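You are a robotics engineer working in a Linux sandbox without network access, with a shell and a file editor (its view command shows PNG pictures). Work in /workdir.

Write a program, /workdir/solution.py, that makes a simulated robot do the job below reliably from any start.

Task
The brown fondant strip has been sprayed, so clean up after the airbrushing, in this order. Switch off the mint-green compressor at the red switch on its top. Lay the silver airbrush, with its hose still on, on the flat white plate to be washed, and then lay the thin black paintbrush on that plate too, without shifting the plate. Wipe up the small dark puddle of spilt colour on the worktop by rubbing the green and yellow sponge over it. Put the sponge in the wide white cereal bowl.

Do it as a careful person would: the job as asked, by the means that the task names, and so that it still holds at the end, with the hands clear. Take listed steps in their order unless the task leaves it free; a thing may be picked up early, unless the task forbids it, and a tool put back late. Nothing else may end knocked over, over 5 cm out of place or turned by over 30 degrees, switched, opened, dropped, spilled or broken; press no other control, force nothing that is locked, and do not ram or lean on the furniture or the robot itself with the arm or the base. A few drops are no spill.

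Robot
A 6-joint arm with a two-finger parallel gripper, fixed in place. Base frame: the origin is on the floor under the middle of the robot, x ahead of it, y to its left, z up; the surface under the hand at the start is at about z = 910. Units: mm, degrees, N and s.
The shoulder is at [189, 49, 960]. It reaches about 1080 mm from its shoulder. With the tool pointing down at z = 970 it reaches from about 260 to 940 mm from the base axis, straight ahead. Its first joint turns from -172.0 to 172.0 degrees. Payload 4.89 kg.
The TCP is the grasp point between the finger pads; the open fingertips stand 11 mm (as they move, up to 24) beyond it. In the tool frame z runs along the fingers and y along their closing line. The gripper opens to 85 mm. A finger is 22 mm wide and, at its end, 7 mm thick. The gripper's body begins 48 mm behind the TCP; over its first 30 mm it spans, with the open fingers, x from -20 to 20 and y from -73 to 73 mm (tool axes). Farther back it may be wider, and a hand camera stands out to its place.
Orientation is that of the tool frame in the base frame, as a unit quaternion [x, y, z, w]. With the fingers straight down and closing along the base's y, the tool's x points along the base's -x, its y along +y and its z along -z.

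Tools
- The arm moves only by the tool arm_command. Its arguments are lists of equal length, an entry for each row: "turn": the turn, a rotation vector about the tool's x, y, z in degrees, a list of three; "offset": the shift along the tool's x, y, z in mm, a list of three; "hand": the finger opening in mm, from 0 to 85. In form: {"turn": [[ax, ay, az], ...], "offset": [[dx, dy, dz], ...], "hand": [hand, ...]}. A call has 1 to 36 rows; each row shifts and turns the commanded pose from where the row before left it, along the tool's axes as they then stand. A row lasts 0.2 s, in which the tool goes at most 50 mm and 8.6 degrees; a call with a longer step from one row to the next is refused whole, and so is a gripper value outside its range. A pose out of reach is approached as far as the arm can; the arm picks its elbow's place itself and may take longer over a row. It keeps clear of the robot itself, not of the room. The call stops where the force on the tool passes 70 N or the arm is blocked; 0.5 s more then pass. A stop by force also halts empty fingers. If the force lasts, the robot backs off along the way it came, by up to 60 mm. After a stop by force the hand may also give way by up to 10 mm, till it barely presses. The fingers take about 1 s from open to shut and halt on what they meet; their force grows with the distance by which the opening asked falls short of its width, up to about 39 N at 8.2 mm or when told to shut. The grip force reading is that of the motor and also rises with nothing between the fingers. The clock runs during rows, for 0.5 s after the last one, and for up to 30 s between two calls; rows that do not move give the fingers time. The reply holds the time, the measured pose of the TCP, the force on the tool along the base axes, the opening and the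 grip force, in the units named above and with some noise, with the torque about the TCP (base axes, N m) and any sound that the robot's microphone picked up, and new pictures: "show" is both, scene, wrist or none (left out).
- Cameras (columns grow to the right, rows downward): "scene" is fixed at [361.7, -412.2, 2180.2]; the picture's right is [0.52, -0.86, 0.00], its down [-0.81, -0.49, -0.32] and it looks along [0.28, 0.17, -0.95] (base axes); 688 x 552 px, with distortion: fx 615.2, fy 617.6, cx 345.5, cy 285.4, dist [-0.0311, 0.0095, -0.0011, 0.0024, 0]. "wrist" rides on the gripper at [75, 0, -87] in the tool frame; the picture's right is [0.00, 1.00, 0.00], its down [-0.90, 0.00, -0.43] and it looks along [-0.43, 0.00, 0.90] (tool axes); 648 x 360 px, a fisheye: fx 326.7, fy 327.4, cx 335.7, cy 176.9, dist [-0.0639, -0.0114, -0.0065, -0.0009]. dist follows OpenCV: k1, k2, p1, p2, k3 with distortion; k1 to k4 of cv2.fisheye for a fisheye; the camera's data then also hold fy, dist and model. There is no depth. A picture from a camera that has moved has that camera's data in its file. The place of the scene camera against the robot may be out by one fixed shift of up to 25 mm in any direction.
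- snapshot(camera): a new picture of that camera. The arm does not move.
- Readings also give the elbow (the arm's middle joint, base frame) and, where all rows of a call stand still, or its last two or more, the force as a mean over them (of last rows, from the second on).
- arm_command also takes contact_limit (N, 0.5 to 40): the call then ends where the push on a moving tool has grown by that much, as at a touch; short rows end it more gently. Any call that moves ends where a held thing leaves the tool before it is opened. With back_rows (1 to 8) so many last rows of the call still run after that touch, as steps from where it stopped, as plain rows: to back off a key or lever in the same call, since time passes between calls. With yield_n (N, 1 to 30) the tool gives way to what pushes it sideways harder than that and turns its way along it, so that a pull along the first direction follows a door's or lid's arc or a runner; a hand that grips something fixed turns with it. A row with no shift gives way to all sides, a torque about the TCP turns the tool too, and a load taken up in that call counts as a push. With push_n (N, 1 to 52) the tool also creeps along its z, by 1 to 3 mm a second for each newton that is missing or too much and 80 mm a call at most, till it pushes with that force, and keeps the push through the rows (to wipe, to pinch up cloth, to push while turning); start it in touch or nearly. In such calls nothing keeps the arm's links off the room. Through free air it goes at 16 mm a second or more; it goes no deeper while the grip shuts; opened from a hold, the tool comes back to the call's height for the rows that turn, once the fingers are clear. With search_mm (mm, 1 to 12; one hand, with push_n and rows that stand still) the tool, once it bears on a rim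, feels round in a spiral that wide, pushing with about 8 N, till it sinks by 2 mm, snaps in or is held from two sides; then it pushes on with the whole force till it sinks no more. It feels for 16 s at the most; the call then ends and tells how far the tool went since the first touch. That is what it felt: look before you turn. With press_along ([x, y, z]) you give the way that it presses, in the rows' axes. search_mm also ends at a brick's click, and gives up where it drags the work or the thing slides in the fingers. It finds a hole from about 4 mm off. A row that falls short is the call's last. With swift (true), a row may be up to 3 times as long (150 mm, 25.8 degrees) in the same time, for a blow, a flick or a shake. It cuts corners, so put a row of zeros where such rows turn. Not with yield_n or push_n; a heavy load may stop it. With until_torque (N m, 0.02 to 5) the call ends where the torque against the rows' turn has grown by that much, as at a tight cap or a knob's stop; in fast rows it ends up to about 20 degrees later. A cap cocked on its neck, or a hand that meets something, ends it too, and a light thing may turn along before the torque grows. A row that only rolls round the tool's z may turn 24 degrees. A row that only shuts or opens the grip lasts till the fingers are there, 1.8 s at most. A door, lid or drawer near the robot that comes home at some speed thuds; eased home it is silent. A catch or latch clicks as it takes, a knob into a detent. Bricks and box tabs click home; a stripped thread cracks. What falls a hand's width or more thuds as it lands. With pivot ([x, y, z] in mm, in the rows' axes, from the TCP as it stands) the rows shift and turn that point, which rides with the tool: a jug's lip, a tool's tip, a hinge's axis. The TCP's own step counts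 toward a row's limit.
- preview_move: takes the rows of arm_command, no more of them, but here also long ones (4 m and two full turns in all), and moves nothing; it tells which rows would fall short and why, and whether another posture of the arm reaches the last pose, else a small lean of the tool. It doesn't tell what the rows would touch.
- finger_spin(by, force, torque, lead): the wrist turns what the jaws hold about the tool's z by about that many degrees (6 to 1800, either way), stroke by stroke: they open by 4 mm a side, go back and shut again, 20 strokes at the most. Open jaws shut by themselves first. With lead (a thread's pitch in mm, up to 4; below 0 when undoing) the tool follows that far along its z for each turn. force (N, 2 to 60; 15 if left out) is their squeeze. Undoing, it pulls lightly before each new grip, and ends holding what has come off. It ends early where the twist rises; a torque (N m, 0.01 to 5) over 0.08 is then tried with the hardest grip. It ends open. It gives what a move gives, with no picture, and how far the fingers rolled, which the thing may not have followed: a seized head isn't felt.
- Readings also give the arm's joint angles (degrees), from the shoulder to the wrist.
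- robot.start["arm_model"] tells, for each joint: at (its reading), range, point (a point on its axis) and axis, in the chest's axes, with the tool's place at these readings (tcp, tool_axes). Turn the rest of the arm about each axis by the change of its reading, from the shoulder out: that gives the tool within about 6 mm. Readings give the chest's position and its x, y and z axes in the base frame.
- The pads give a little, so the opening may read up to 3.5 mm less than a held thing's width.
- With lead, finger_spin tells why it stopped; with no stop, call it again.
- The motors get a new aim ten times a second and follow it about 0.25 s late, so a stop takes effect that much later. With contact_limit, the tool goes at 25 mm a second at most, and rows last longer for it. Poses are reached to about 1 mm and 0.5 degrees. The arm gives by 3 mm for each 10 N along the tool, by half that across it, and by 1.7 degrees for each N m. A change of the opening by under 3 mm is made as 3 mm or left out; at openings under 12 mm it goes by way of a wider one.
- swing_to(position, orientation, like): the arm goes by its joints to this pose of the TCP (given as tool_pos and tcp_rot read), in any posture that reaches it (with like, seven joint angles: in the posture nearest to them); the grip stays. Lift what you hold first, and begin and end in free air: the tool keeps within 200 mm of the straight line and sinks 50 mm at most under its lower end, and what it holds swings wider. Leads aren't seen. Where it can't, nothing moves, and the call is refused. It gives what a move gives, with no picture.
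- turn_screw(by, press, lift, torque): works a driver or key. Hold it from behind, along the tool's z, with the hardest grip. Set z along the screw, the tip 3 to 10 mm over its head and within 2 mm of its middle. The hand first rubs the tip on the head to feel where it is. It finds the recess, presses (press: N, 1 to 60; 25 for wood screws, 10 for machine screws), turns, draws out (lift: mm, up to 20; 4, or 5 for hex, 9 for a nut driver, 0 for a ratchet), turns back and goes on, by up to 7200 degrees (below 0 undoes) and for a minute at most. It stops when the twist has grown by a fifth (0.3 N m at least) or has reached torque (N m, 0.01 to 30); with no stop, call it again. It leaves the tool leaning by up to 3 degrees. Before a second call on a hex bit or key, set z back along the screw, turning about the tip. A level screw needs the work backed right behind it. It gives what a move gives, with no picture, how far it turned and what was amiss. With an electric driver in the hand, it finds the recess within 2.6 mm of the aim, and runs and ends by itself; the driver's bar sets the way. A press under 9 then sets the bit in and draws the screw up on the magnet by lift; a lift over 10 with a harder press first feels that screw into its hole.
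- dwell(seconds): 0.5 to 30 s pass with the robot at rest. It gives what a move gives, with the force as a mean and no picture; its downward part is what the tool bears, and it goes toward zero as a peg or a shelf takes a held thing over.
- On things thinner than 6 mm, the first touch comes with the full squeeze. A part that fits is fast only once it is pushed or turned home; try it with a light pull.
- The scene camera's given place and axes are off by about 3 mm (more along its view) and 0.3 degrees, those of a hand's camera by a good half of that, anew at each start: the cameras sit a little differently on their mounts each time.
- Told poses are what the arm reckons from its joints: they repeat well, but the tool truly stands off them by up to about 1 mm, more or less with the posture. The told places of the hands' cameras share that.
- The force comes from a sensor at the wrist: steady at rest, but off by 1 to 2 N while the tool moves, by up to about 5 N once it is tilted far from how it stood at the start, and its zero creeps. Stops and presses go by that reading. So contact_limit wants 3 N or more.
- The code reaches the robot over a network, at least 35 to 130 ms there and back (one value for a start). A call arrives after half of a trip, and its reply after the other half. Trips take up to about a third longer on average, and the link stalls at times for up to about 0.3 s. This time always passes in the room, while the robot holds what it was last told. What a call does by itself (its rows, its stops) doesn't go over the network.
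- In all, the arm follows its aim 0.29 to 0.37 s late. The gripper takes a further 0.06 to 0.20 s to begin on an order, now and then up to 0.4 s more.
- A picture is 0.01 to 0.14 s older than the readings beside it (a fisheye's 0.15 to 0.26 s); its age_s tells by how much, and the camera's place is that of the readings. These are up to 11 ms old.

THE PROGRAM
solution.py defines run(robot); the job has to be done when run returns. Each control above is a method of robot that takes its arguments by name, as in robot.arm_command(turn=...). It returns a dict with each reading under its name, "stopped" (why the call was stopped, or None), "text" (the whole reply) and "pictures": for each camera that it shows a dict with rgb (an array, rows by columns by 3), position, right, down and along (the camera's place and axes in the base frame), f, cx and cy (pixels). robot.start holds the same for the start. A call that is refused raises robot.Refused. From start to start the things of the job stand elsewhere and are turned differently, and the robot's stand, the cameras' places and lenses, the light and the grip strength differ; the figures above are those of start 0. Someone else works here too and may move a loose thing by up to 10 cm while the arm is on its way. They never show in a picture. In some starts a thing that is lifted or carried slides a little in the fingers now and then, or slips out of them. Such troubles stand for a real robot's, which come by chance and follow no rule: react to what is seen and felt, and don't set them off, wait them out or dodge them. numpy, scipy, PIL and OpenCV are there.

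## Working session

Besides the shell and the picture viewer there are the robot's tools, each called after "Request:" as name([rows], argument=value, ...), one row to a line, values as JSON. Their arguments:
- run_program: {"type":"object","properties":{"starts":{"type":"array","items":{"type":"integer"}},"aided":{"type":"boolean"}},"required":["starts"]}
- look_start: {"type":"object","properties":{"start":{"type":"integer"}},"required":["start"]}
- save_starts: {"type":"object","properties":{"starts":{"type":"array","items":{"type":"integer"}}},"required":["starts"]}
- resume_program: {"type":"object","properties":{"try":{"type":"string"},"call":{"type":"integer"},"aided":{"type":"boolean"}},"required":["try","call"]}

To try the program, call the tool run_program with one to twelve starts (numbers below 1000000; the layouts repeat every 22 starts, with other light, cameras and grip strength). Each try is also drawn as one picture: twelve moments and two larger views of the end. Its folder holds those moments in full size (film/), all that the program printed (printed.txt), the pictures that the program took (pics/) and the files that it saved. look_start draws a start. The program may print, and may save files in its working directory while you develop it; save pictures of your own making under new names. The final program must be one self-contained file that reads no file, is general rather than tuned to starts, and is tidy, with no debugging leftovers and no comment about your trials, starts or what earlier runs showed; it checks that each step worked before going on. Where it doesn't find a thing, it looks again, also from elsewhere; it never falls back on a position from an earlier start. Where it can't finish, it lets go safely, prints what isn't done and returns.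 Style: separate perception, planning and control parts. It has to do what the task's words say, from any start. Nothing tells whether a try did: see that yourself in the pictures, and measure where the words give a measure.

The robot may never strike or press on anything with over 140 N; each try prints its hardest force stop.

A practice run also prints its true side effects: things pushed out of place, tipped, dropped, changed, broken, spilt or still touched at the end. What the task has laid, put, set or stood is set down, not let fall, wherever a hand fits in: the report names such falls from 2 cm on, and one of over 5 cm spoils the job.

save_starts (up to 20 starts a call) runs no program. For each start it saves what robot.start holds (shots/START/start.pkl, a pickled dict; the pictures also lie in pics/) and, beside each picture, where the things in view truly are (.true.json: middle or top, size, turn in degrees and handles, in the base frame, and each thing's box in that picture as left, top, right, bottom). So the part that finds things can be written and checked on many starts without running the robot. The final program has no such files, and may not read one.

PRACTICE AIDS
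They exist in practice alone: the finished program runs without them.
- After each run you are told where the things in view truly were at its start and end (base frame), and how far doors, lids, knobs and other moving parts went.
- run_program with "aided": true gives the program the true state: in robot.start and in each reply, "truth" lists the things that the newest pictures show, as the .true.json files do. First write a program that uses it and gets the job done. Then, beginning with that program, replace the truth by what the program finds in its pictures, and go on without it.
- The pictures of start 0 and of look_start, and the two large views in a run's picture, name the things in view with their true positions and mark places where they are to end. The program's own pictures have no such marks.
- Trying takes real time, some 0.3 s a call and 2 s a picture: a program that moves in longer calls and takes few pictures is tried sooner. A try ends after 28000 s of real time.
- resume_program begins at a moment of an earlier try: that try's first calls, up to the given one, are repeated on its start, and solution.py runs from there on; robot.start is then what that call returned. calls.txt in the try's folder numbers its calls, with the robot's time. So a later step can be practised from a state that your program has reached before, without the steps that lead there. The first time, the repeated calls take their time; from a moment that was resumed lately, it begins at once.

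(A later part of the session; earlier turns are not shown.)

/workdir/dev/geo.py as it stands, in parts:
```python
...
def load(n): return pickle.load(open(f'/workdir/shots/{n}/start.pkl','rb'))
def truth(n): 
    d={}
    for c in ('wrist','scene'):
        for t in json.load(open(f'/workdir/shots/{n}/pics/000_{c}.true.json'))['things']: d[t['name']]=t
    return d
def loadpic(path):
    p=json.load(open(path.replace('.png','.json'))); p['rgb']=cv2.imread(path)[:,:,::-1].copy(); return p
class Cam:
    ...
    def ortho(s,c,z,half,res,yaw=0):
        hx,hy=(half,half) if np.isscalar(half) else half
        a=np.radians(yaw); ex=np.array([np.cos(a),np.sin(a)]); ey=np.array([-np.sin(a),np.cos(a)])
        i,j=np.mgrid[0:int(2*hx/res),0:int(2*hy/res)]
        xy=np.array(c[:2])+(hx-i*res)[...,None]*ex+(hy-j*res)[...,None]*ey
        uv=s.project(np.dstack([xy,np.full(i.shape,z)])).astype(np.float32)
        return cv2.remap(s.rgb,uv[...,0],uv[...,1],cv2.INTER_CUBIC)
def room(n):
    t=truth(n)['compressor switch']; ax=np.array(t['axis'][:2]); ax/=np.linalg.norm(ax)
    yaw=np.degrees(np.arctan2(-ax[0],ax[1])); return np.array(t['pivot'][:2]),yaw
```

View /workdir/view/a.png

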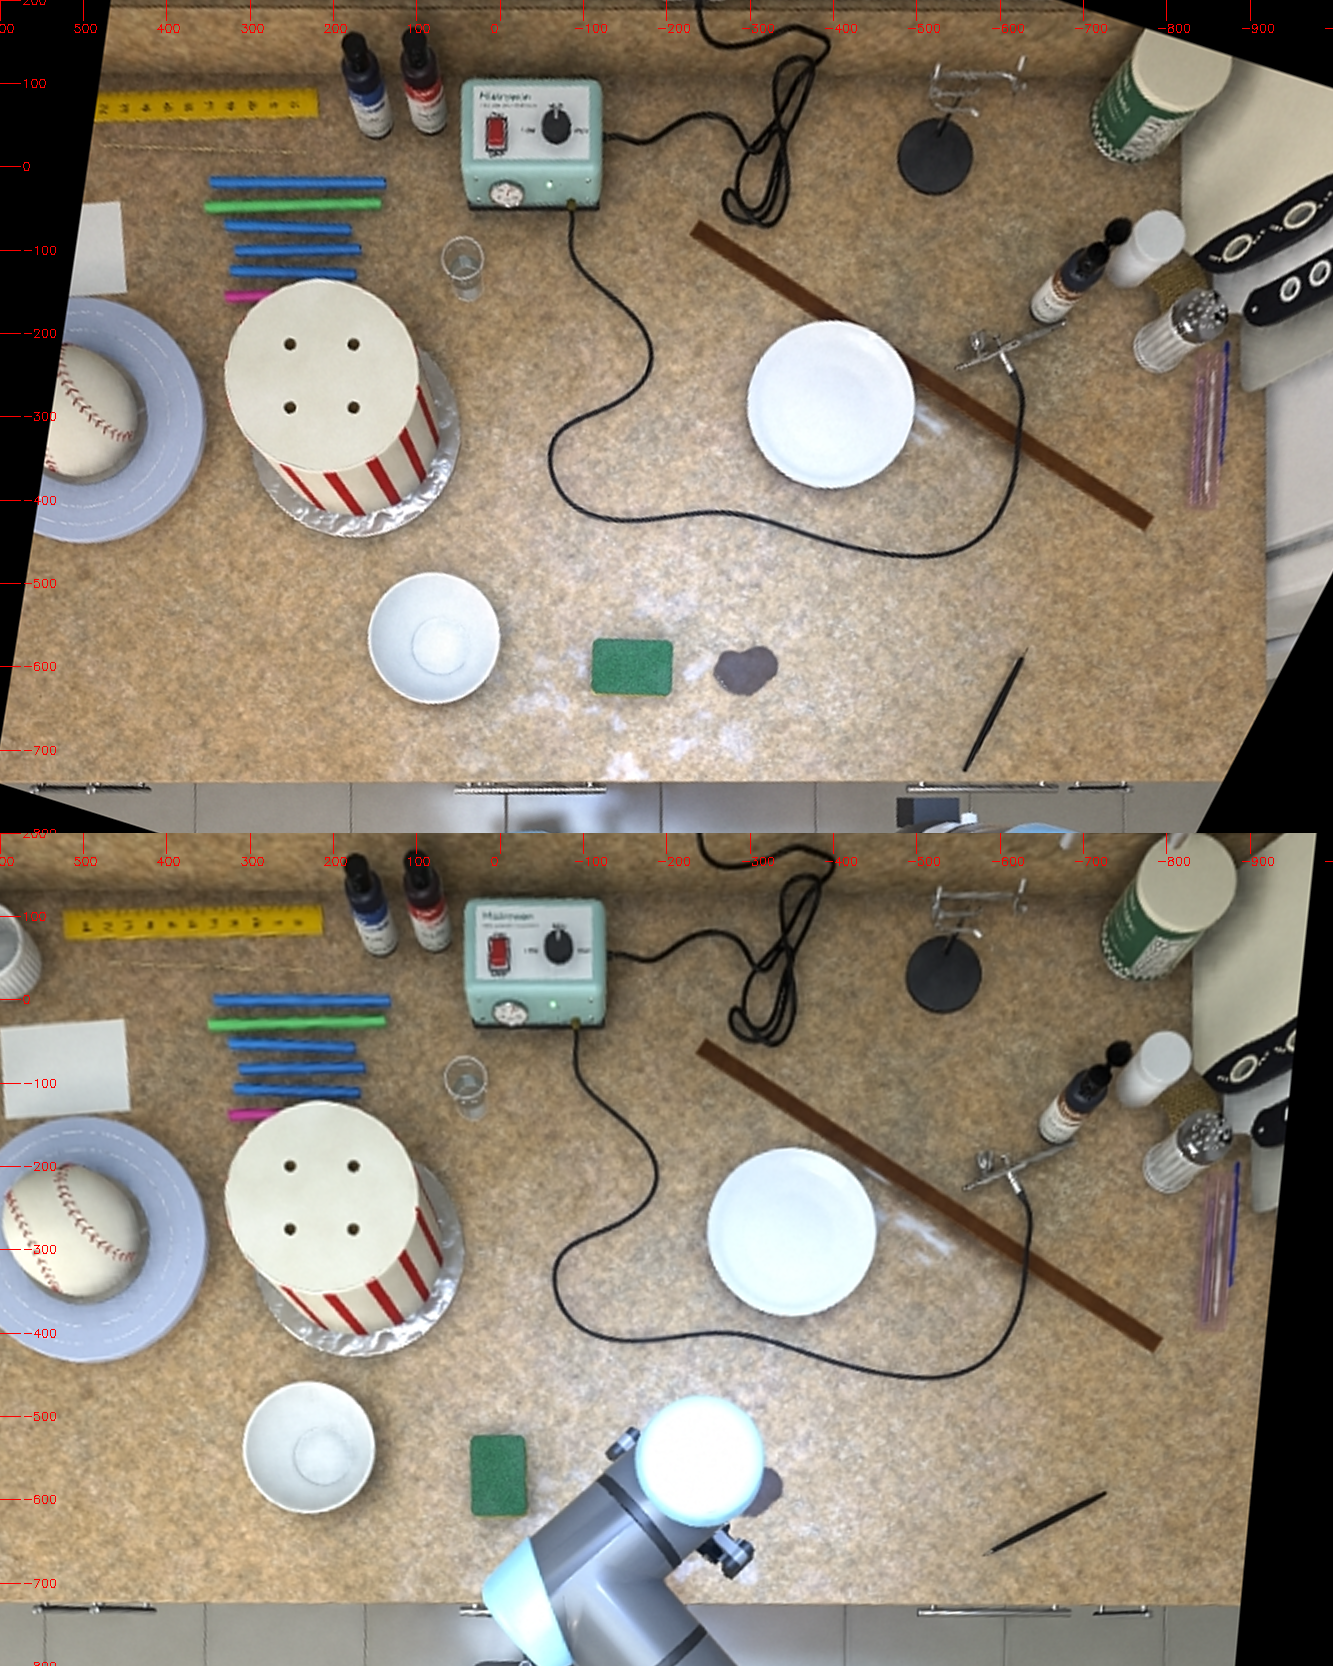

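```bash
cd /workdir; cat > dev/kin.py <<'E'
import numpy as np
from scipy.spatial.transform import Rotation as Rot
def unit(v):
    v=np.asarray(v,float); return v/np.linalg.norm(v)
def rotv(v): return Rot.from_rotvec(v).as_matrix()
def heading(a):
    a=np.radians(a); return np.array([np.cos(a),np.sin(a),0.])
def tool_axes(cam_dir, lean=0., lean_dir=0.):
    """tool x (camera side) towards heading cam_dir, fingers leaning by lean towards lean_dir"""
    x=heading(cam_dir); z=np.array([0,0,-1.]); R=np.c_[x,np.cross(z,x),z]
    return rotv(np.radians(lean)*np.cross(z,heading(lean_dir)))@R
class Kin:
    def __init__(s,start):
        m=start['arm_model']; A=np.array(start['chest axes'],float).T; o=np.array(start['chest position'],float)
        s.use=[i for i,r in enumerate(m['range']) if r[1]>r[0]]
        s.q0=np.array(m['at'])[s.use]; s.rng=np.array(m['range'])[s.use]
        s.pt=np.array(m['point'])[s.use]@A.T+o; s.ax=np.array([unit(a) for a in np.array(m['axis'])[s.use]@A.T])
        s.p0=A@m['tcp']+o; s.R0=Rot.from_matrix(A@np.array(m['tool_axes']).T).as_matrix()
    def fk(s,q):
        R=np.eye(3); t=np.zeros(3); P=[];X=[]
        for p,a,d in zip(s.pt,s.ax,np.radians(q-s.q0)):
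            P.append(R@p+t); X.append(R@a)
            K=np.array([[0,-a[2],a[1]],[a[2],0,-a[0]],[-a[1],a[0],0]]); Q=np.eye(3)+np.sin(d)*K+(1-np.cos(d))*K@K
            t=t+R@(p-Q@p); R=R@Q
        return R@s.p0+t,R@s.R0,np.array(P),np.array(X)
    def ik(s,p,R,q):
        q=np.array(q,float)
        for _ in range(60):
            pp,RR,P,X=s.fk(q); e=np.r_[p-pp,300*Rot.from_matrix(R@RR.T).as_rotvec()]
            if np.abs(e).max()<.05: q[5]=(q[5]+180)%360-180; return q
            J=np.r_[np.cross(X,pp-P).T,300*X.T]; d=np.degrees(np.linalg.solve(J.T@J+25*np.eye(6),J.T@e))
            q+=d*min(1,20/np.abs(d).max()); q[2]=max(q[2],1)
        return None
E
cat > dev/k1.py <<'E'
from geo import *; from kin import *
np.set_printoptions(suppress=True,precision=0,linewidth=200)
for n in (0,1,2):
    s=load(n); k=Kin(s); t=truth(n); _,yaw=room(n)
    a=np.array(t['airbrush']['centre']); print(n,k.q0)
    for lean in (25,30,35,40,45,50):
      for ld in (-69,-55,-40):
        R=tool_axes(yaw-69,lean,yaw+ld); p=a+[0,0,0]-R[:,2]*15
        q=k.ik(p,R,[np.degrees(np.arctan2(a[1],a[0])),30,60,90,90,170])
        if q is not None: print('air',lean,ld,q,k.fk(q)[2][3:,2])
    a=np.array(t['compressor switch']['centre'])
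    for lean in (25,30,35,40,45):
        R=tool_axes(yaw,lean,yaw); p=a+[0,0,10]-R[:,2]*24
        q=k.ik(p,R,[np.degrees(np.arctan2(a[1],a[0])),30,60,90,90,170])
        if q is not None: print('sw',lean,q,k.fk(q)[2][3:,2])
E
cd dev; python3 k1.py; python3 - <<'E'
from geo import *
ims=[]
for n,(x,y) in ((1,(620,190)),(9,(210,220)),(17,(130,400)),(2,(205,190)),(20,(70,240)),(13,(240,290))):
    im=load(n)['pictures']['scene']['rgb']; im=cv2.copyMakeBorder(im,100,100,100,100,0)
    ims.append(cv2.resize(im[y+20:y+180,x+20:x+180],None,fx=2.6,fy=2.6,interpolation=cv2.INTER_CUBIC))
cv2.imwrite('/workdir/view/a.png',np.vstack([np.hstack(ims[:3]),np.hstack(ims[3:])])[:,:,::-1])
E
```

```text
0 [-69. -12.  85.  73.  90. -69.]
air 30 -40 [ -49.   77.    7.  114.   85. -159.] [1089. 1089. 1052.]
air 35 -69 [ -45.   81.    2.  116.  104. -160.] [1073. 1073. 1045.]
air 35 -55 [ -47.   72.   21.  128.   95. -159.] [1070. 1070. 1045.]
air 35 -40 [ -50.   70.   25.  130.   85. -159.] [1070. 1070. 1045.]
air 40 -69 [ -44.   74.   20.  131.  106. -161.] [1052. 1052. 1036.]
air 40 -55 [ -47.   69.   30.  139.   95. -160.] [1049. 1049. 1036.]
air 40 -40 [ -50.   67.   33.  140.   84. -159.] [1049. 1049. 1036.]
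air 45 -69 [ -44.   72.   28.  141.  107. -162.] [1031. 1031. 1027.]
air 45 -55 [ -47.   68.   36.  149.   96. -160.] [1027. 1027. 1027.]
air 45 -40 [ -50.   66.   39.  150.   83. -158.] [1028. 1028. 1027.]
air 50 -69 [ -43.   71.   32.  150.  109. -163.] [1008. 1008. 1017.]
air 50 -55 [ -47.   67.   40.  157.   96. -161.] [1005. 1005. 1017.]
air 50 -40 [ -50.   66.   43.  159.   82. -158.] [1005. 1005. 1017.]
sw 25 [-12.  72.   2.  98.  85. 169.] [1206. 1206. 1156.]
sw 30 [-13.  61.  26. 117.  84. 169.] [1187. 1187. 1150.]
sw 35 [-13.  57.  37. 128.  83. 169.] [1168. 1168. 1142.]
sw 40 [-13.  55.  44. 138.  82. 170.] [1147. 1147. 1133.]
sw 45 [-14.  53.  50. 147.  80. 170.] [1124. 1124. 1123.]
1 [  1. -20.  84.  64.  90.   1.]
air 30 -55 [   0.   73.   17.  119.   95. -157.] [1089. 1089. 1052.]
air 30 -40 [  -2.   70.   22.  122.   87. -157.] [1089. 1089. 1052.]
air 35 -69 [   3.   73.   18.  123.  105. -157.] [1074. 1074. 1045.]
air 35 -55 [   1.   68.   29.  131.   96. -157.] [1070. 1070. 1045.]
air 35 -40 [  -2.   67.   32.  134.   86. -157.] [1069. 1069. 1045.]
air 40 -69 [   3.   70.   27.  134.  107. -158.] [1053. 1053. 1036.]
air 40 -55 [   1.   66.   36.  142.   97. -158.] [1049. 1049. 1036.]
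air 40 -40 [  -2.   65.   39.  144.   86. -156.] [1049. 1049. 1036.]
air 45 -69 [   4.   69.   33.  143.  109. -159.] [1032. 1032. 1027.]
air 45 -55 [   1.   65.   41.  151.   98. -158.] [1028. 1028. 1027.]
air 45 -40 [  -2.   64.   44.  153.   85. -156.] [1027. 1027. 1027.]
air 50 -69 [   4.   69.   37.  152.  111. -161.] [1009. 1009. 1017.]
air 50 -55 [   1.   65.   45.  159.   99. -159.] [1005. 1005. 1017.]
air 50 -40 [  -2.   64.   48.  161.   84. -156.] [1005. 1005. 1017.]
sw 30 [ 35.  67.  14. 111.  85. 172.] [1187. 1187. 1150.]
sw 35 [ 35.  61.  29. 125.  84. 172.] [1167. 1167. 1142.]
sw 40 [ 35.  58.  38. 135.  84. 172.] [1146. 1146. 1133.]
sw 45 [ 35.  56.  44. 145.  83. 173.] [1124. 1124. 1123.]
2 [-12. -10.  79.  69.  90. -12.]
air 25 -69 [ -41.   65.   29.  117.  101. -154.] [1111. 1111. 1058.]
air 25 -55 [ -43.   62.   35.  122.   95. -155.] [1107. 1107. 1058.]
air 25 -40 [ -45.   61.   38.  124.   88. -155.] [1107. 1107. 1058.]
air 30 -69 [ -41.   62.   37.  126.  104. -155.] [1093. 1093. 1052.]
air 30 -55 [ -43.   60.   43.  132.   96. -155.] [1089. 1089. 1052.]
air 30 -40 [ -45.   58.   45.  134.   88. -155.] [1089. 1089. 1052.]
air 35 -69 [ -40.   61.   43.  135.  106. -156.] [1074. 1074. 1045.]
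air 35 -55 [ -42.   58.   49.  141.   97. -156.] [1070. 1070. 1045.]
air 35 -40 [ -45.   57.   51.  143.   87. -155.] [1069. 1069. 1045.]
air 40 -69 [ -39.   60.   47.  144.  109. -156.] [1054. 1054. 1036.]
air 40 -55 [ -42.   58.   53.  150.   98. -156.] [1049. 1050. 1036.]
air 40 -40 [ -45.   56.   56.  152.   87. -155.] [1049. 1049. 1036.]
air 45 -69 [ -39.   60.   51.  152.  111. -158.] [1032. 1032. 1027.]
air 45 -55 [ -42.   57.   57.  158.   99. -157.] [1028. 1028. 1027.]
air 45 -40 [ -45.   56.   60.  161.   86. -155.] [1027. 1027. 1027.]
air 50 -69 [ -38.   61.   53.  160.  113. -159.] [1010. 1010. 1017.]
air 50 -55 [ -41.   58.   60.  167.  100. -157.] [1005. 1005. 1017.]
air 50 -40 [ -45.   56.   63.  169.   86. -154.] [1005. 1005. 1017.]
sw 25 [ -6.  70.   6. 100.  88. 175.] [1205. 1205. 1156.]
sw 30 [ -6.  61.  27. 117.  87. 175.] [1186. 1186. 1150.]
sw 35 [ -6.  57.  37. 129.  86. 175.] [1167. 1167. 1142.]
sw 40 [ -6.  54.  44. 139.  86. 175.] [1146. 1146. 1133.]
sw 45 [ -6.  53.  50. 148.  85. 175.] [1124. 1124. 1123.]
```

View /workdir/view/a.png

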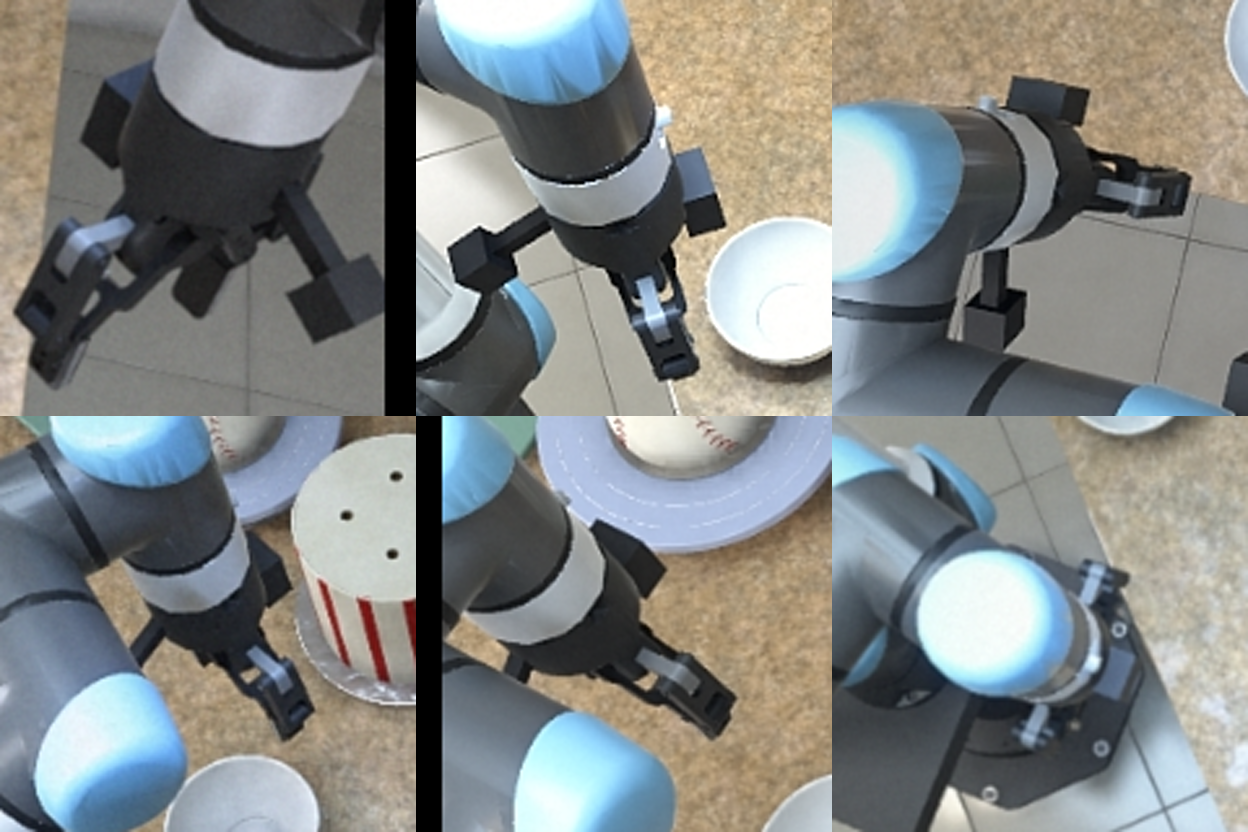

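```bash
cd /workdir; cat > dev/base.py <<'E'
class Arm:
    def __init__(s,robot):
        s.robot=robot; s.r=robot.start; s.k=Kin(robot.start); s.hand=85. if s.r['opening']>80 else s.r['opening']
    @property
    def p(s): return np.array(s.r['tool_pos'],float)
    @property
    def R(s): return Rot.from_quat(s.r['tcp_rot']).as_matrix()
    @property
    def q(s): return np.array(s.r['joint angles'],float)[s.k.use]
    def follow(s,poses,hand=None,show=None,**kw):
        if hand is not None: s.hand=float(hand)
        p,R=s.p,s.R; T=[];O=[]
        for pp,RR in poses:
            O.append((R.T@(pp-p)).tolist()); T.append(Rot.from_matrix(R.T@RR).as_rotvec(degrees=True).tolist()); p,R=pp,RR
        for i in range(0,len(T),36):
            if show and i+36>=len(T): kw['show']=show
            s.r=s.robot.arm_command(turn=T[i:i+36],offset=O[i:i+36],hand=[s.hand]*len(T[i:i+36]),**kw)
            if s.r['stopped']: print('STOP',s.r['stopped']); break
        return s.r
    def line(s,p,R=None,step=40,still=0,**kw):
        p=np.array(p,float); p0,R0=s.p,s.R; R=R0 if R is None else R; w=Rot.from_matrix(R@R0.T).as_rotvec()
        n=int(max(1,np.ceil(np.linalg.norm(p-p0)/step),np.ceil(np.degrees(np.linalg.norm(w))/8)))
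        return s.follow([(p0+(p-p0)*min(i/n,1),rotv(w*min(i/n,1))@R0) for i in range(1,n+1+still)],**kw)
    def solve(s,p,R):
        return s.k.ik(np.array(p,float),R,[np.degrees(np.arctan2(p[1],p[0]))-10,30,70,90,90,0])
    def joint(s,p,R,**kw):
        q1=s.solve(p,R); q0=s.q; print('joint',np.round(p),None if q1 is None else q1.round())
        if q1 is None or abs(q1[5])>174: print('NO WAY'); return
        for n in range(2,200):
            P=[s.k.fk(q0+(q1-q0)*i/n)[:2] for i in range(1,n)]+[(np.array(p,float),R)]
            Q=[(s.p,s.R)]+P
            if all(np.linalg.norm(a[0]-b[0])<45 and Rot.from_matrix(a[1].T@b[1]).magnitude()<np.radians(8.3) for a,b in zip(Q,P)): break
        r=s.follow(P+[P[-1]],**kw); print(' err',(s.p-p).round(1),s.q.round(),r['t']); return r
def cam_pose(R,target,dist,off=0):
    a=np.radians(25.4+off); d=R@np.array([-np.sin(a),0,np.cos(a)])
    return np.array(target)-d*dist-R@np.array([75,0,-87.])
E
cat > dev/ex1.py <<'E'
def run(robot):
    a=Arm(robot); T={t['name']:t for t in robot.start['truth']}
    sw=np.array(T['compressor switch']['centre']); ax=T['compressor switch']['axis']; yaw=np.degrees(np.arctan2(-ax[0],ax[1]))
    air=np.array(T['airbrush']['centre'])
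    R=tool_axes(yaw+180,20,yaw); a.joint(cam_pose(R,sw,330,-10),R,show='both')
    R=tool_axes(yaw+180,35,yaw); a.joint(cam_pose(R,sw,200,-15),R,show='both')
    print(a.r['text'])
    R=tool_axes(yaw+180,20,yaw); a.joint(cam_pose(R,sw,400,-10),R)
    R=tool_axes(yaw-40,35,yaw-20); a.joint(np.array([800*np.cos(np.radians(yaw-10)),800*np.sin(np.radians(yaw-10)),1150]),R,show='both')
    R=tool_axes(yaw-25,42,yaw-5); a.joint(cam_pose(R,sw,190,-5),R,show='both')
    R=tool_axes(yaw-40,35,yaw-20); a.joint(np.array([800*np.cos(np.radians(yaw-10)),800*np.sin(np.radians(yaw-10)),1150]),R)
    R=tool_axes(yaw-69,45,yaw-60); a.joint(cam_pose(R,air,300,-5),R,show='both')
    R=tool_axes(yaw-69,42,yaw-69); a.joint(cam_pose(R,air,200,0),R,show='both')
    a.line(a.p+[0,0,0],hand=0,still=6,show='wrist'); print(a.r['text'])
    a.line(a.p+[0,0,0],hand=30,still=6,show='wrist'); print(a.r['text'])
    R=tool_axes(yaw-69,30,yaw-60); a.joint(cam_pose(R,T['side plate']['centre'],300,-5),R,show='both',hand=85)
    R=tool_axes(yaw-153,0,0); a.joint(cam_pose(R,T['fine paintbrush']['centre'],230,-10),R,show='both')
    R=tool_axes(yaw+180,0,0); a.joint(cam_pose(R,T['sponge']['centre'],230,-10),R,show='both')
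    R=tool_axes(yaw+180,0,0); a.joint(cam_pose(R,T['small bowl']['top'],280,-10),R,show='both')
E
cat dev/kin.py dev/base.py dev/ex1.py > solution.py
```

```text
(no output)
```

Request:
run_program(starts=[0], aided=true)

```text
start 0: the program ran to its end; ended at 37 s after 12 calls; force stops 0; side effects: sponge was laid on the spill, not wiped over it; picture: runs/003_start0/film.png
truly, at the start (base frame, mm): compressor switch middle [1051.0, -56.0, 996.0], turned to 24.0 degrees (shut 0.0, open 24.0); airbrush middle [841.0, -672.0, 916.0], turned -81.0 degrees; side plate middle [719.0, -374.0, 920.0], turned -178.0 degrees; fine paintbrush middle [497.0, -529.0, 914.0], turned 117.0 degrees; sponge middle [482.0, -230.0, 926.0]; small bowl top [435.0, 133.0, 918.0], turned -33.0 degrees
truly, at the end (base frame, mm): compressor switch middle [1051.0, -56.0, 996.0], turned to 24.0 degrees (shut 0.0, open 24.0); airbrush middle [841.0, -672.0, 916.0], turned -81.0 degrees; side plate middle [719.0, -374.0, 920.0], turned -178.0 degrees; fine paintbrush middle [497.0, -529.0, 914.0], turned 117.0 degrees; sponge middle [482.0, -230.0, 926.0]; small bowl top [435.0, 133.0, 918.0], turned -33.0 degrees; cereal bowl middle [435.0, 133.0, 944.0], turned -33.0 degrees; striped cake middle [745.0, 120.0, 991.0], turned -90.0 degrees; top tool unit drawer middle [562.0, -85.0, 780.0], slid to 0.0 (shut 0.0, open 475.0); baseball cake middle [735.0, 415.0, 1028.0], turned -65.0 degrees; turntable plate middle [735.0, 415.0, 977.0], turned to 0.0 degrees (shut 0.0, open 360.0); cake turntable middle [735.0, 415.0, 939.0], turned -90.0 degrees
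truly, parts that move: compressor switch turns from 0 (shut) to 24 (open) degrees: 24 at the start, 24 to 24 on the way, 24 at the end; pressure dial turns from 0 (shut) to 180 (open) degrees: 90 at the start, 90 to 90 on the way, 90 at the end; red colour flip lid turns from 0 (shut) to 165 (open) degrees: -0 at the start, -0 to -0 on the way, -0 at the end; blue colour flip lid turns from 0 (shut) to 165 (open) degrees: -0 at the start, -0 to -0 on the way, -0 at the end; airbrush trigger slides from 0 (shut) to 4 (open) mm: -0 at the start, -0 to -0 on the way, -0 at the end; brown colour flip lid turns from 0 (shut) to 165 (open) degrees: 104 at the start, 104 to 104 on the way, 104 at the end; top tool unit drawer slides from 0 (shut) to 475 (open) mm: 0 at the start, 0 to 0 on the way, 0 at the end; turntable plate turns from 0 (shut) to 360 (open) degrees: 0 at the start, 0 to 0 on the way, 0 at the end
-11.] 5.7
t: 5.7
tool_pos: [1020.4, -55.8, 1108.1]
tcp_rot: [0.002, 0.954, 0.001, 0.301]
ft_force: [-0.1, -2.2, -0.4]
ft_torque: [0.27, -0.13, 0.2]
opening: 85.2
gripper_force: 0.1
joint angles: [-13.2, 53.0, 0.0, 31.9, 119.2, 82.5, -10.7]
elbow: [392.2, -71.1, 1216.0]
joints allow a turn about the tool's z of: [180.0, -160.0]
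chest position: [-0.0, 0.1, 960.0]
chest axes: [[1.0, 0.0001, 0.0], [-0.0001, 1.0, 0.0], [0.0, 0.0, 1.0]]
joint [ 920.  -56. 1266.] None
NO WAY
joint [ 788. -139. 1150.] [ -22.   17.   84.  136.   89. -161.]
 err [-0.1 -1.   1.1] [ -22.   17.   84.  136.   89. -162.] 10.3
joint [ 984.  -47. 1058.] [ -13.   44.   59.  145.   85. -166.]
 err [ 0.2 -0.4 -1. ] [ -12.   44.   60.  146.   85. -166.] 12.4
joint [ 788. -139. 1150.] [ -22.   17.   84.  136.   89. -161.]
 err [ 0.4 -0.8  0.5] [ -22.   17.   84.  136.   89. -161.] 14.6
joint [ 779. -573. 1074.] [ -44.   44.   59.  147.  101. -160.]
 err [-0.8 -0.2  0.7] [ -44.   44.   59.  147.  101. -160.] 17.9
joint [ 821. -621.  993.] [ -43.   61.   38.  138.  107. -160.]
 err [ 0.1  0.2 -0.2] [ -43.   61.   38.  137.  108. -160.] 19.4
t: 22.8
tool_pos: [821.6, -620.6, 992.5]
tcp_rot: [0.769, -0.53, 0.294, 0.205]
ft_force: [-0.2, -0.8, 0.3]
mean force: [-0.24, -0.72, 0.52]
ft_torque: [0.1, 0.05, 0.12]
opening: 0.0
gripper_force: 27.4
joint angles: [-42.8, 60.6, 0.0, 38.0, 137.5, 107.5, -159.9]
elbow: [337.2, -245.8, 1169.1]
joints allow a turn about the tool's z of: [330.0, -10.0]
chest position: [-0.0, 0.1, 960.0]
chest axes: [[1.0, 0.0, 0.0], [0.0, 1.0, 0.0], [0.0, 0.0, 1.0]]
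t: 25.5
tool_pos: [821.6, -620.6, 992.5]
tcp_rot: [0.769, -0.53, 0.294, 0.205]
ft_force: [-0.4, -1.3, 0.7]
mean force: [-0.27, -0.69, 0.55]
ft_torque: [0.2, 0.06, 0.16]
opening: 30.0
gripper_force: 0.0
joint angles: [-42.8, 60.6, 0.0, 38.0, 137.5, 107.5, -159.9]
elbow: [337.2, -245.8, 1169.1]
joints allow a turn about the tool's z of: [330.0, -10.0]
chest position: [-0.0, 0.1, 960.0]
chest axes: [[1.0, 0.0, 0.0], [0.0, 1.0, 0.0], [0.0, 0.0, 1.0]]
joint [ 679. -314. 1103.] [ -34.   16.   90.  133.  103. -148.]
 err [-1.1 -0.5  0. ] [ -34.   15.   90.  133.  102. -148.] 28.3
joint [ 509. -523. 1049.] [-61.  26.  71.  97.  90. -88.]
 err [-0.  -0.3  0.8] [-60.  26.  71.  97.  90. -88.] 31.6
joint [ 496. -230. 1061.] [-44.  -1. 103. 102.  90. -44.]
 err [-0.3  0.5 -0.3] [-44.  -1. 103. 102.  90. -44.] 34.0
joint [ 436.  133. 1101.] [ -0. -16. 110.  94.  90.  -0.]
 err [ 0.3 -0.8  0.6] [ -0. -16. 110.  94.  90.  -0.] 36.9
```

```bash
cd /workdir; ls runs/003_start0 runs/003_start0/pics; cat runs/003_start0/calls.txt | cut -c1-200; head -12 runs/003_start0/printed.txt; cat > dev/sheet.py <<'E'
import sys,cv2,numpy as np,glob
# sheet.py out cols scale files...
out,cols,sc=sys.argv[1],int(sys.argv[2]),float(sys.argv[3]); ims=[]
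for f in sys.argv[4:]:
    im=cv2.imread(f); im=cv2.resize(im,None,fx=sc,fy=sc,interpolation=cv2.INTER_CUBIC if sc>1 else cv2.INTER_AREA)
    cv2.putText(im,f.split('/')[-1][:-4],(5,16),0,.5,(0,0,255),1); ims.append(im)
H=max(i.shape[0] for i in ims);W=max(i.shape[1] for i in ims)
ims=[cv2.copyMakeBorder(i,0,H-i.shape[0],0,W-i.shape[1],0) for i in ims]
while len(ims)%cols: ims.append(ims[0]*0)
cv2.imwrite(out,np.vstack([np.hstack(ims[i:i+cols]) for i in range(0,len(ims),cols)]))
E
python3 dev/sheet.py view/a.png 2 1 runs/003_start0/pics/*wrist.png
```

```text
runs/003_start0:
calls.txt
film
film.png
pics
printed.txt
solution.py

runs/003_start0/pics:
000_scene.json
000_scene.png
000_wrist.json
000_wrist.png
001_scene.json
001_scene.png
001_wrist.json
001_wrist.png
002_scene.json
002_scene.png
002_wrist.json
002_wrist.png
003_scene.json
003_scene.png
003_wrist.json
003_wrist.png
005_scene.json
005_scene.png
005_wrist.json
005_wrist.png
006_scene.json
006_scene.png
006_wrist.json
006_wrist.png
007_wrist.json
007_wrist.png
008_wrist.json
008_wrist.png
010_scene.json
010_scene.png
010_wrist.json
010_wrist.png
011_scene.json
011_scene.png
011_wrist.json
011_wrist.png
012_scene.json
012_scene.png
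012_wrist.json
012_wrist.png
013_scene.json
013_scene.png
013_wrist.json
013_wrist.png
1 5.7 s arm_command
2 10.3 s arm_command
3 12.4 s arm_command
4 14.6 s arm_command
5 17.9 s arm_command
6 19.4 s arm_command
7 22.8 s arm_command
8 25.5 s arm_command
9 28.3 s arm_command
10 31.6 s arm_command
11 34.0 s arm_command
12 36.9 s arm_command
joint [ 960.  -56. 1209.] None
NO WAY
joint [1020.  -56. 1108.] [-13.  53.  32. 119.  82. -11.]
 err [ 0.5  0.2 -0.1] [-13.  53.  32. 119.  82. -11.] 5.7
t: 5.7
tool_pos: [1020.4, -55.8, 1108.1]
tcp_rot: [0.002, 0.954, 0.001, 0.301]
ft_force: [-0.1, -2.2, -0.4]
ft_torque: [0.27, -0.13, 0.2]
opening: 85.2
gripper_force: 0.1
joint angles: [-13.2, 53.0, 0.0, 31.9, 119.2, 82.5, -10.7]
```

View /workdir/view/a.png

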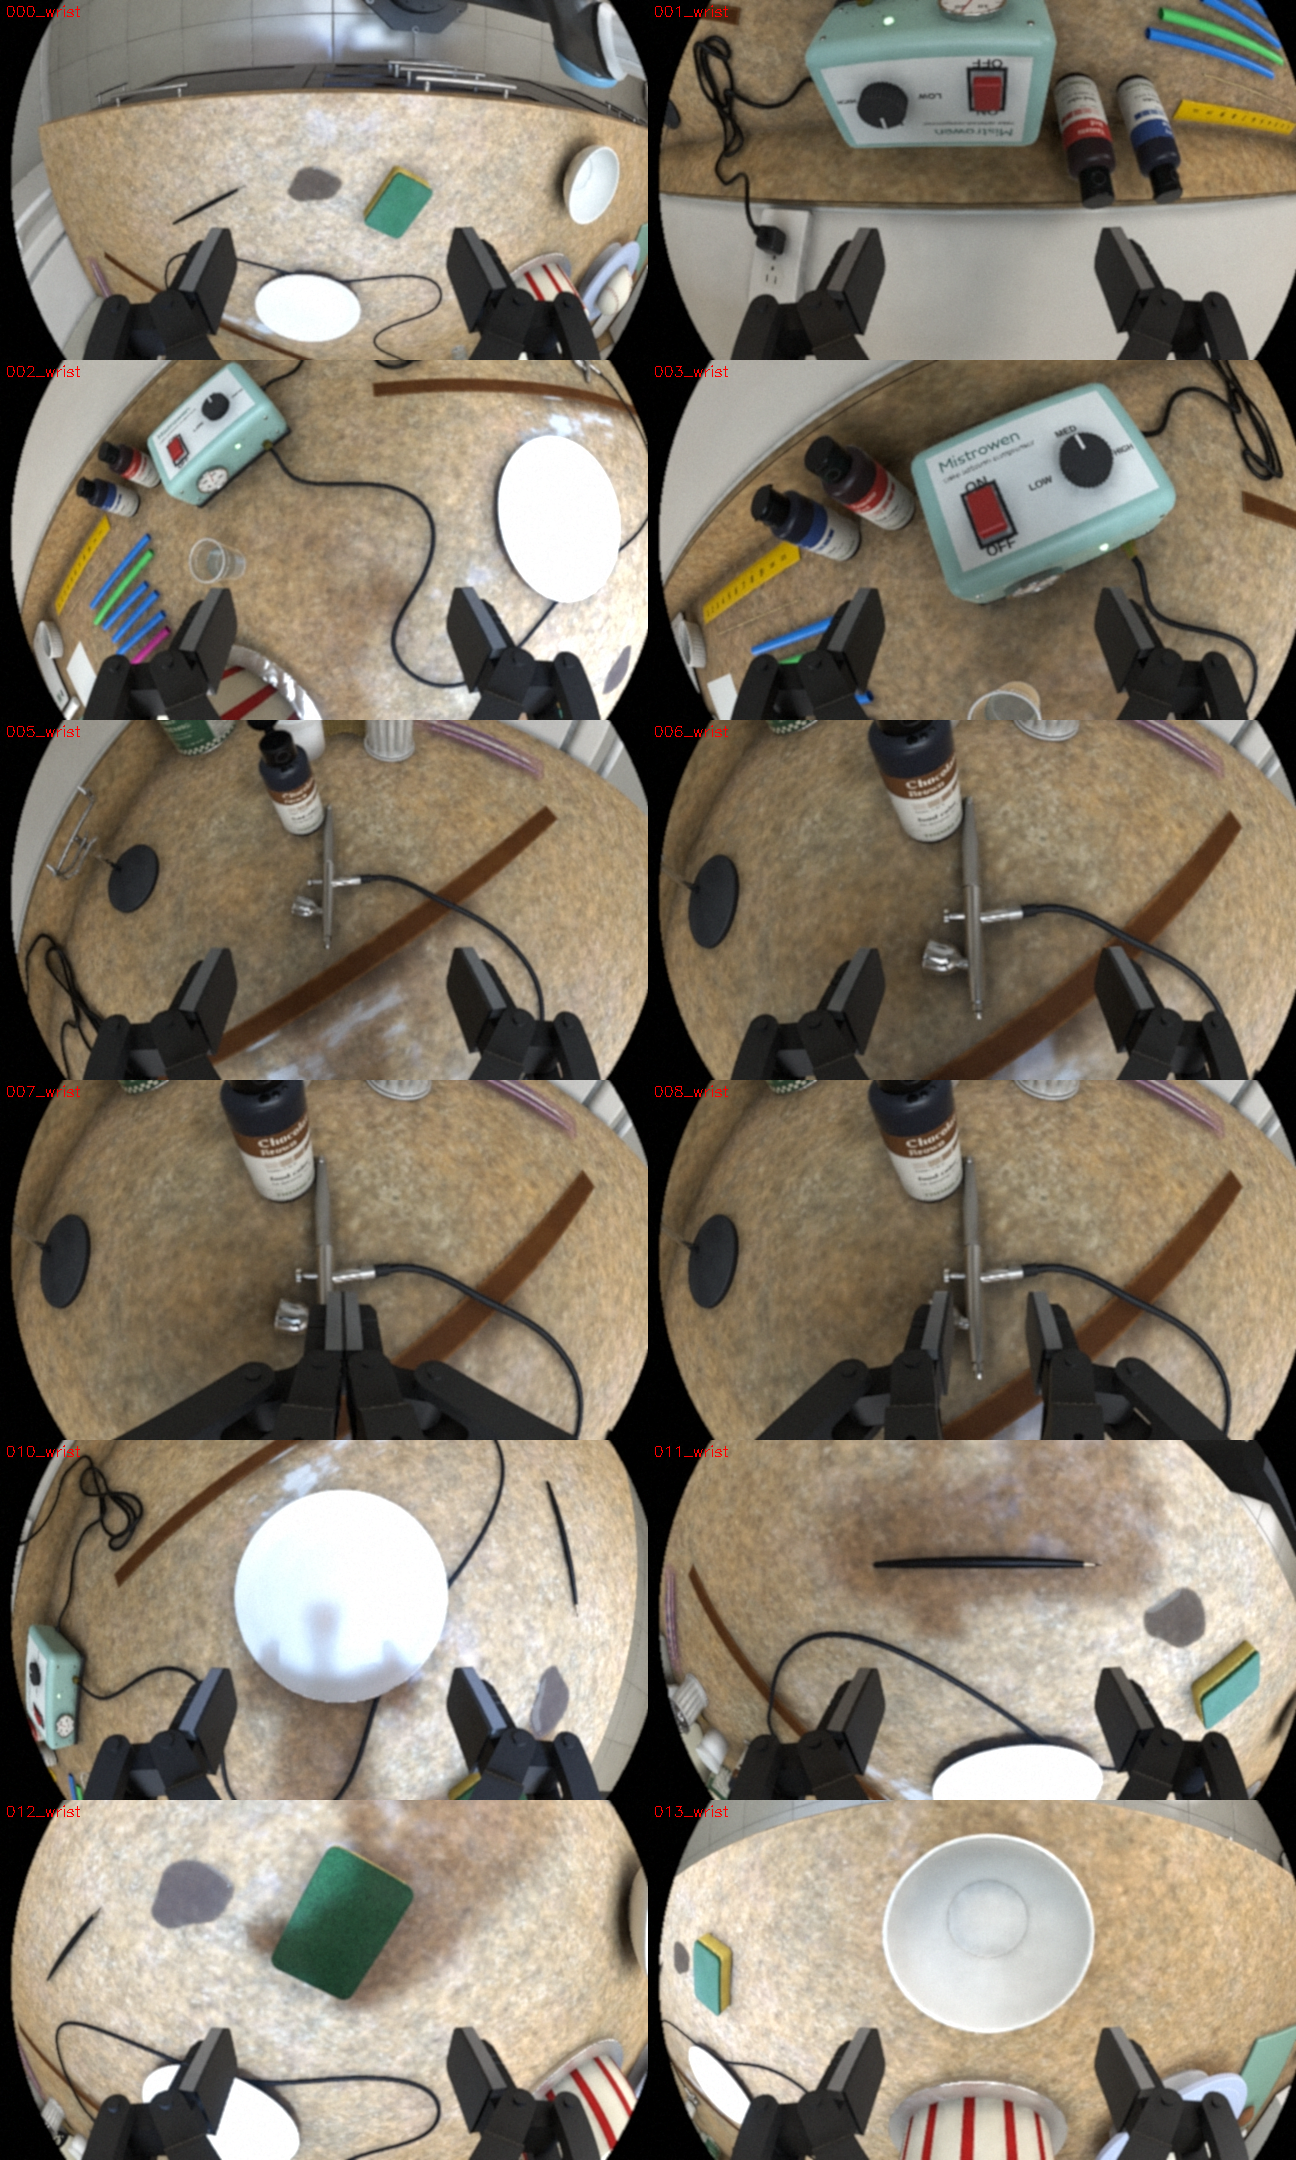

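```bash
cd /workdir/dev; cat > o2.py <<'E'
from geo import *
def grid(im,half,res,step=20):
    im=im.copy(); hx,hy=(half,half) if np.isscalar(half) else half
    for v in range(-int(hx//step*step),int(hx)+1,step):
        i=int((hx-v)/res); cv2.line(im,(0,i),(12,i),(255,0,0)); cv2.putText(im,str(v),(14,i+4),0,.35,(255,255,0))
    for v in range(-int(hy//step*step),int(hy)+1,step):
        j=int((hy-v)/res); cv2.line(im,(j,0),(j,12),(255,0,0)); cv2.putText(im,str(v),(j-10,22),0,.35,(255,255,0))
    return im
if __name__=='__main__':
    P='/workdir/runs/003_start0/pics/'
    a=[grid(Cam(loadpic(P+f'{n}.png')).ortho([841,-672],917,(120,80),.4,-69),(120,80),.4) for n in ('005_wrist','006_wrist','001_scene')]
    b=[grid(Cam(loadpic(P+f'{n}.png')).ortho([1051,-56],996,(40,40),.2,0),40,.2,10) for n in ('001_wrist','002_wrist','003_wrist')]
    cv2.imwrite('/workdir/view/a.png',np.vstack([np.hstack(a),np.hstack(b)])[:,:,::-1])
E
python3 o2.py
```

```text
(no output)
```

View /workdir/view/a.png

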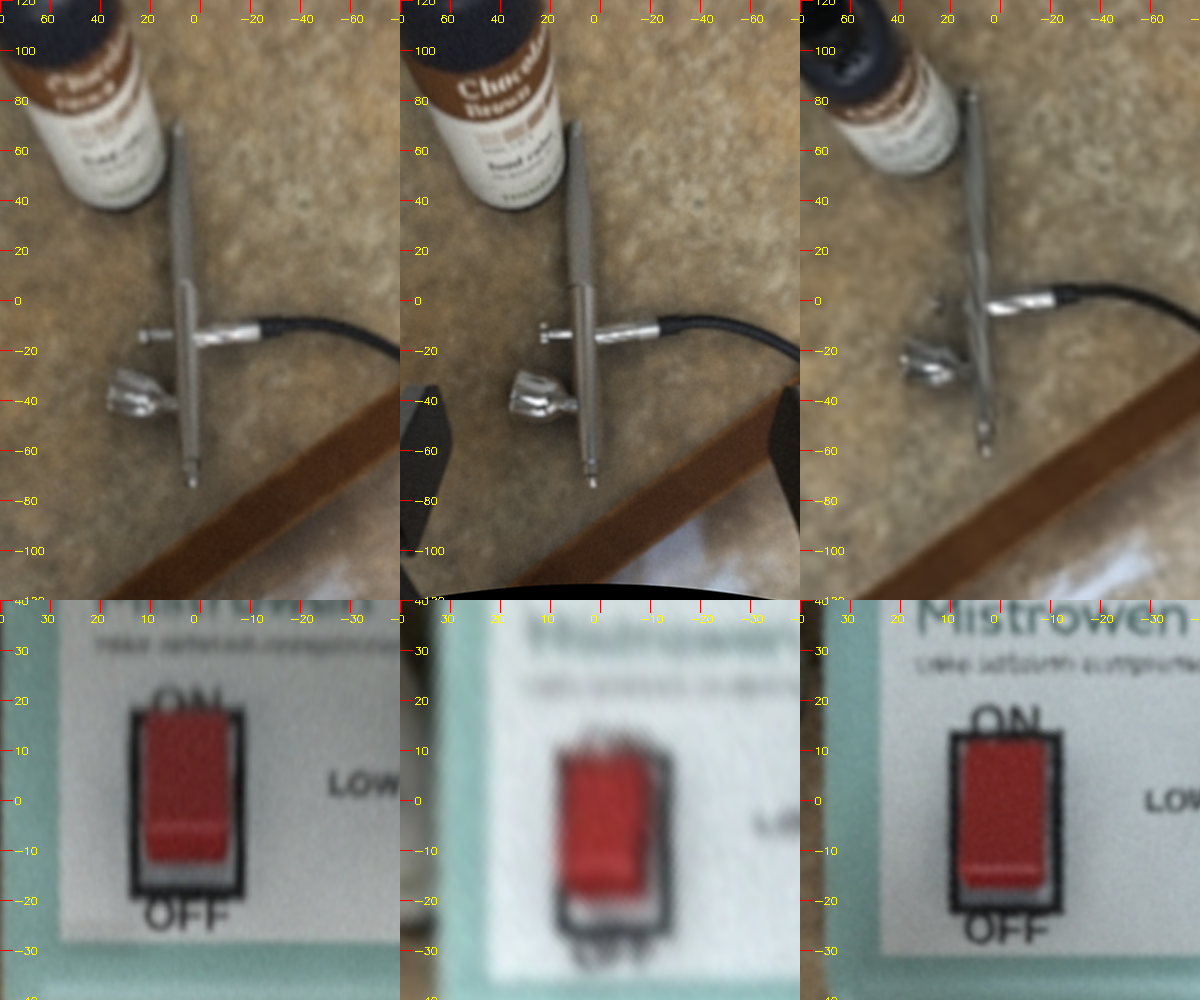

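```bash
cd /workdir; cat > dev/ex2.py <<'E'
UP=np.array([0,0,1.])
def tip(w): return 24-13*(max(w-3,0)/82)**2.3
def low(R,w):
    return R@np.array([-11*np.sign(R[2,0]) if abs(R[2,0])>.02 else 0,0,tip(w)])
def brief(a,tag):
    print(tag,[l for l in a.r['text'].split('\n') if not l.startswith(('chest','elbow','joint','tcp_rot','ft_tor'))])
def run(robot):
    a=Arm(robot); T={t['name']:t for t in robot.start['truth']}
    sw=np.array(T['compressor switch']['pivot']); ax=T['compressor switch']['axis']; yaw=np.degrees(np.arctan2(-ax[0],ax[1]))
    air=np.array(T['airbrush']['centre'])
    R=tool_axes(yaw-30,35,yaw-25); a.joint(np.array([700*np.cos(np.radians(yaw-10)),700*np.sin(np.radians(yaw-10)),1200]),R)
    R=tool_axes(yaw-25,38,yaw-25); tgt=sw-7*heading(yaw)+[0,0,6]-low(R,0)
    a.joint(tgt+50*UP-30*heading(yaw),R,show='wrist'); brief(a,'sw hover')
    a.line(tgt+12*UP,R,hand=0,still=6,show='wrist')
    for i in range(3):
        a.line(a.p-[0,0,25 if i==0 else 3],R,step=2,contact_limit=4); brief(a,'press')
        print(a.p+low(R,0))
    a.line(tgt+50*UP-30*heading(yaw),R,hand=85,still=6,show='both'); brief(a,'after')
    h=yaw-67; u=heading(h); v=heading(h+90); body=air+5*heading(yaw+21); body[2]=910
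    R=tool_axes(h,38,h); g=body+9*u-low(R,30)
    a.joint(g+150*UP-130*u,R)
    a.joint(g+60*UP-30*u,R,hand=30,show='wrist')
    a.line(g+15*UP,R,still=2,show='wrist')
    a.line(g-5*UP,R,step=2,contact_limit=4); brief(a,'touch'); print(a.p+low(R,30))
    a.line(a.p+2*UP,R,still=1); a.line(a.p,R,hand=0,still=5,show='wrist'); brief(a,'grip')
    z0=a.p[2]
    a.line(a.p+10*UP-15*u-5*v,R,step=5); a.line(a.p+50*UP-20*u,R,step=15,still=2,show='both'); brief(a,'lift')
    pl=np.array(T['side plate']['centre']); d=pl-15*v+9*u-low(R,10); d[2]=z0+9
    a.line(d+50*UP,R,step=20,still=2,show='both'); brief(a,'over')
    a.line(d+15*UP,R,step=15,still=2); a.line(d-10*UP,R,step=2,contact_limit=3,show='both'); brief(a,'down'); print(a.p[2]-z0)
    a.line(a.p+.5*UP,R,hand=28,still=5,show='wrist'); a.line(a.p+70*UP-30*u,R,step=15); a.line(a.p+60*UP,R,hand=85,still=3,show='both')
    print(a.r['truth'])
    b=np.array(T['fine paintbrush']['centre']); b[2]=910; bh=T['fine paintbrush']['yaw']
    bh=min((bh,bh+180),key=lambda x:abs((x-(yaw-110)+180)%360-180))
    R=tool_axes(bh,20,bh); g=b-low(R,30)
    a.joint(g+120*UP,R,show='wrist'); a.line(g+15*UP,R,hand=30,still=3,show='wrist')
    a.line(g-5*UP,R,step=2,contact_limit=4); brief(a,'touch'); print(a.p+low(R,30))
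    a.line(a.p+2*UP,R,still=1); a.line(a.p,R,hand=0,still=5,show='wrist'); brief(a,'grip'); z0=a.p[2]
    a.line(a.p+70*UP,R,step=15,show='wrist')
    R=tool_axes(h,20,h); d=pl+35*v-low(R,10); d[2]=z0+9
    a.line(d+60*UP,R,step=25,still=2,show='both')
    a.line(d+20*UP,R,step=15,still=2); a.line(d-10*UP,R,step=2,contact_limit=3,show='both'); brief(a,'down'); print(a.p[2]-z0)
    a.line(a.p+.5*UP,R,hand=20,still=5,show='wrist'); a.line(a.p+70*UP-20*u,R,step=15); a.line(a.p+60*UP,R,hand=85,still=3,show='both')
    print(a.r['truth'])
    s=T['sponge']; c=np.array(s['corners']); e=max((c[1]-c[0],c[2]-c[1]),key=np.linalg.norm); sh=np.degrees(np.arctan2(e[1],e[0]))
    sh=min((sh,sh+180),key=lambda x:abs((x-(yaw+180)+180)%360-180))
    R=tool_axes(sh); g=np.r_[s['centre'][:2],910+10+19]
    a.joint(g+120*UP,R,show='wrist'); a.line(g,R,step=20,still=1)
    a.line(a.p,R,hand=50,still=5,show='wrist'); brief(a,'grip')
    a.line(a.p+40*UP,R,step=15,still=2,show='both'); brief(a,'lift')
    pu=np.array([470,-340,g[2]])
    pic=robot.start['pictures']['wrist']
    import cv2
    n=cv2.fisheye.undistortPoints(np.array([[[315.,184.]]]),np.array([[pic['f'],0,pic['cx']],[0,pic['fy'],pic['cy']],[0,0,1]]),np.array(pic['dist']))[0,0]
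    dr=n[0]*pic['right']+n[1]*pic['down']+pic['along']; pu[:2]=(pic['position']+dr*(910-pic['position'][2])/dr[2])[:2]; print(pu)
    a.line(pu+40*UP,R,step=25,still=1,show='wrist'); a.line(pu+8*UP,R,still=1)
    a.line(pu-8*UP,R,step=2,contact_limit=4); brief(a,'touch')
    p0=a.p; x,y=R[:,0],R[:,1]
    a.follow([(p0+25*np.sin(t)*y*min(1,t/3)+15*np.cos(t)*x*min(1,t/3),R) for t in np.arange(1,31)*.5],push_n=8,show='both'); brief(a,'rub')
    a.line(a.p+80*UP-60*x,R,step=20,still=2,show='both'); brief(a,'lift')
    w=np.r_[T['small bowl']['top'][:2],g[2]]
    a.line(np.r_[a.p[:2],g[2]+100],R); a.line(w+100*UP,R,still=2,show='both'); a.line(w+55*UP,R,still=1)
    a.line(w,R,step=2,contact_limit=3,show='wrist'); brief(a,'bowl'); print(a.p[2]-g[2])
    a.line(a.p,R,hand=70,still=4,show='wrist'); a.line(a.p+130*UP,R,step=20,still=2,show='both')
E
cat dev/kin.py dev/base.py dev/ex2.py > solution.py
```

```text
(no output)
```

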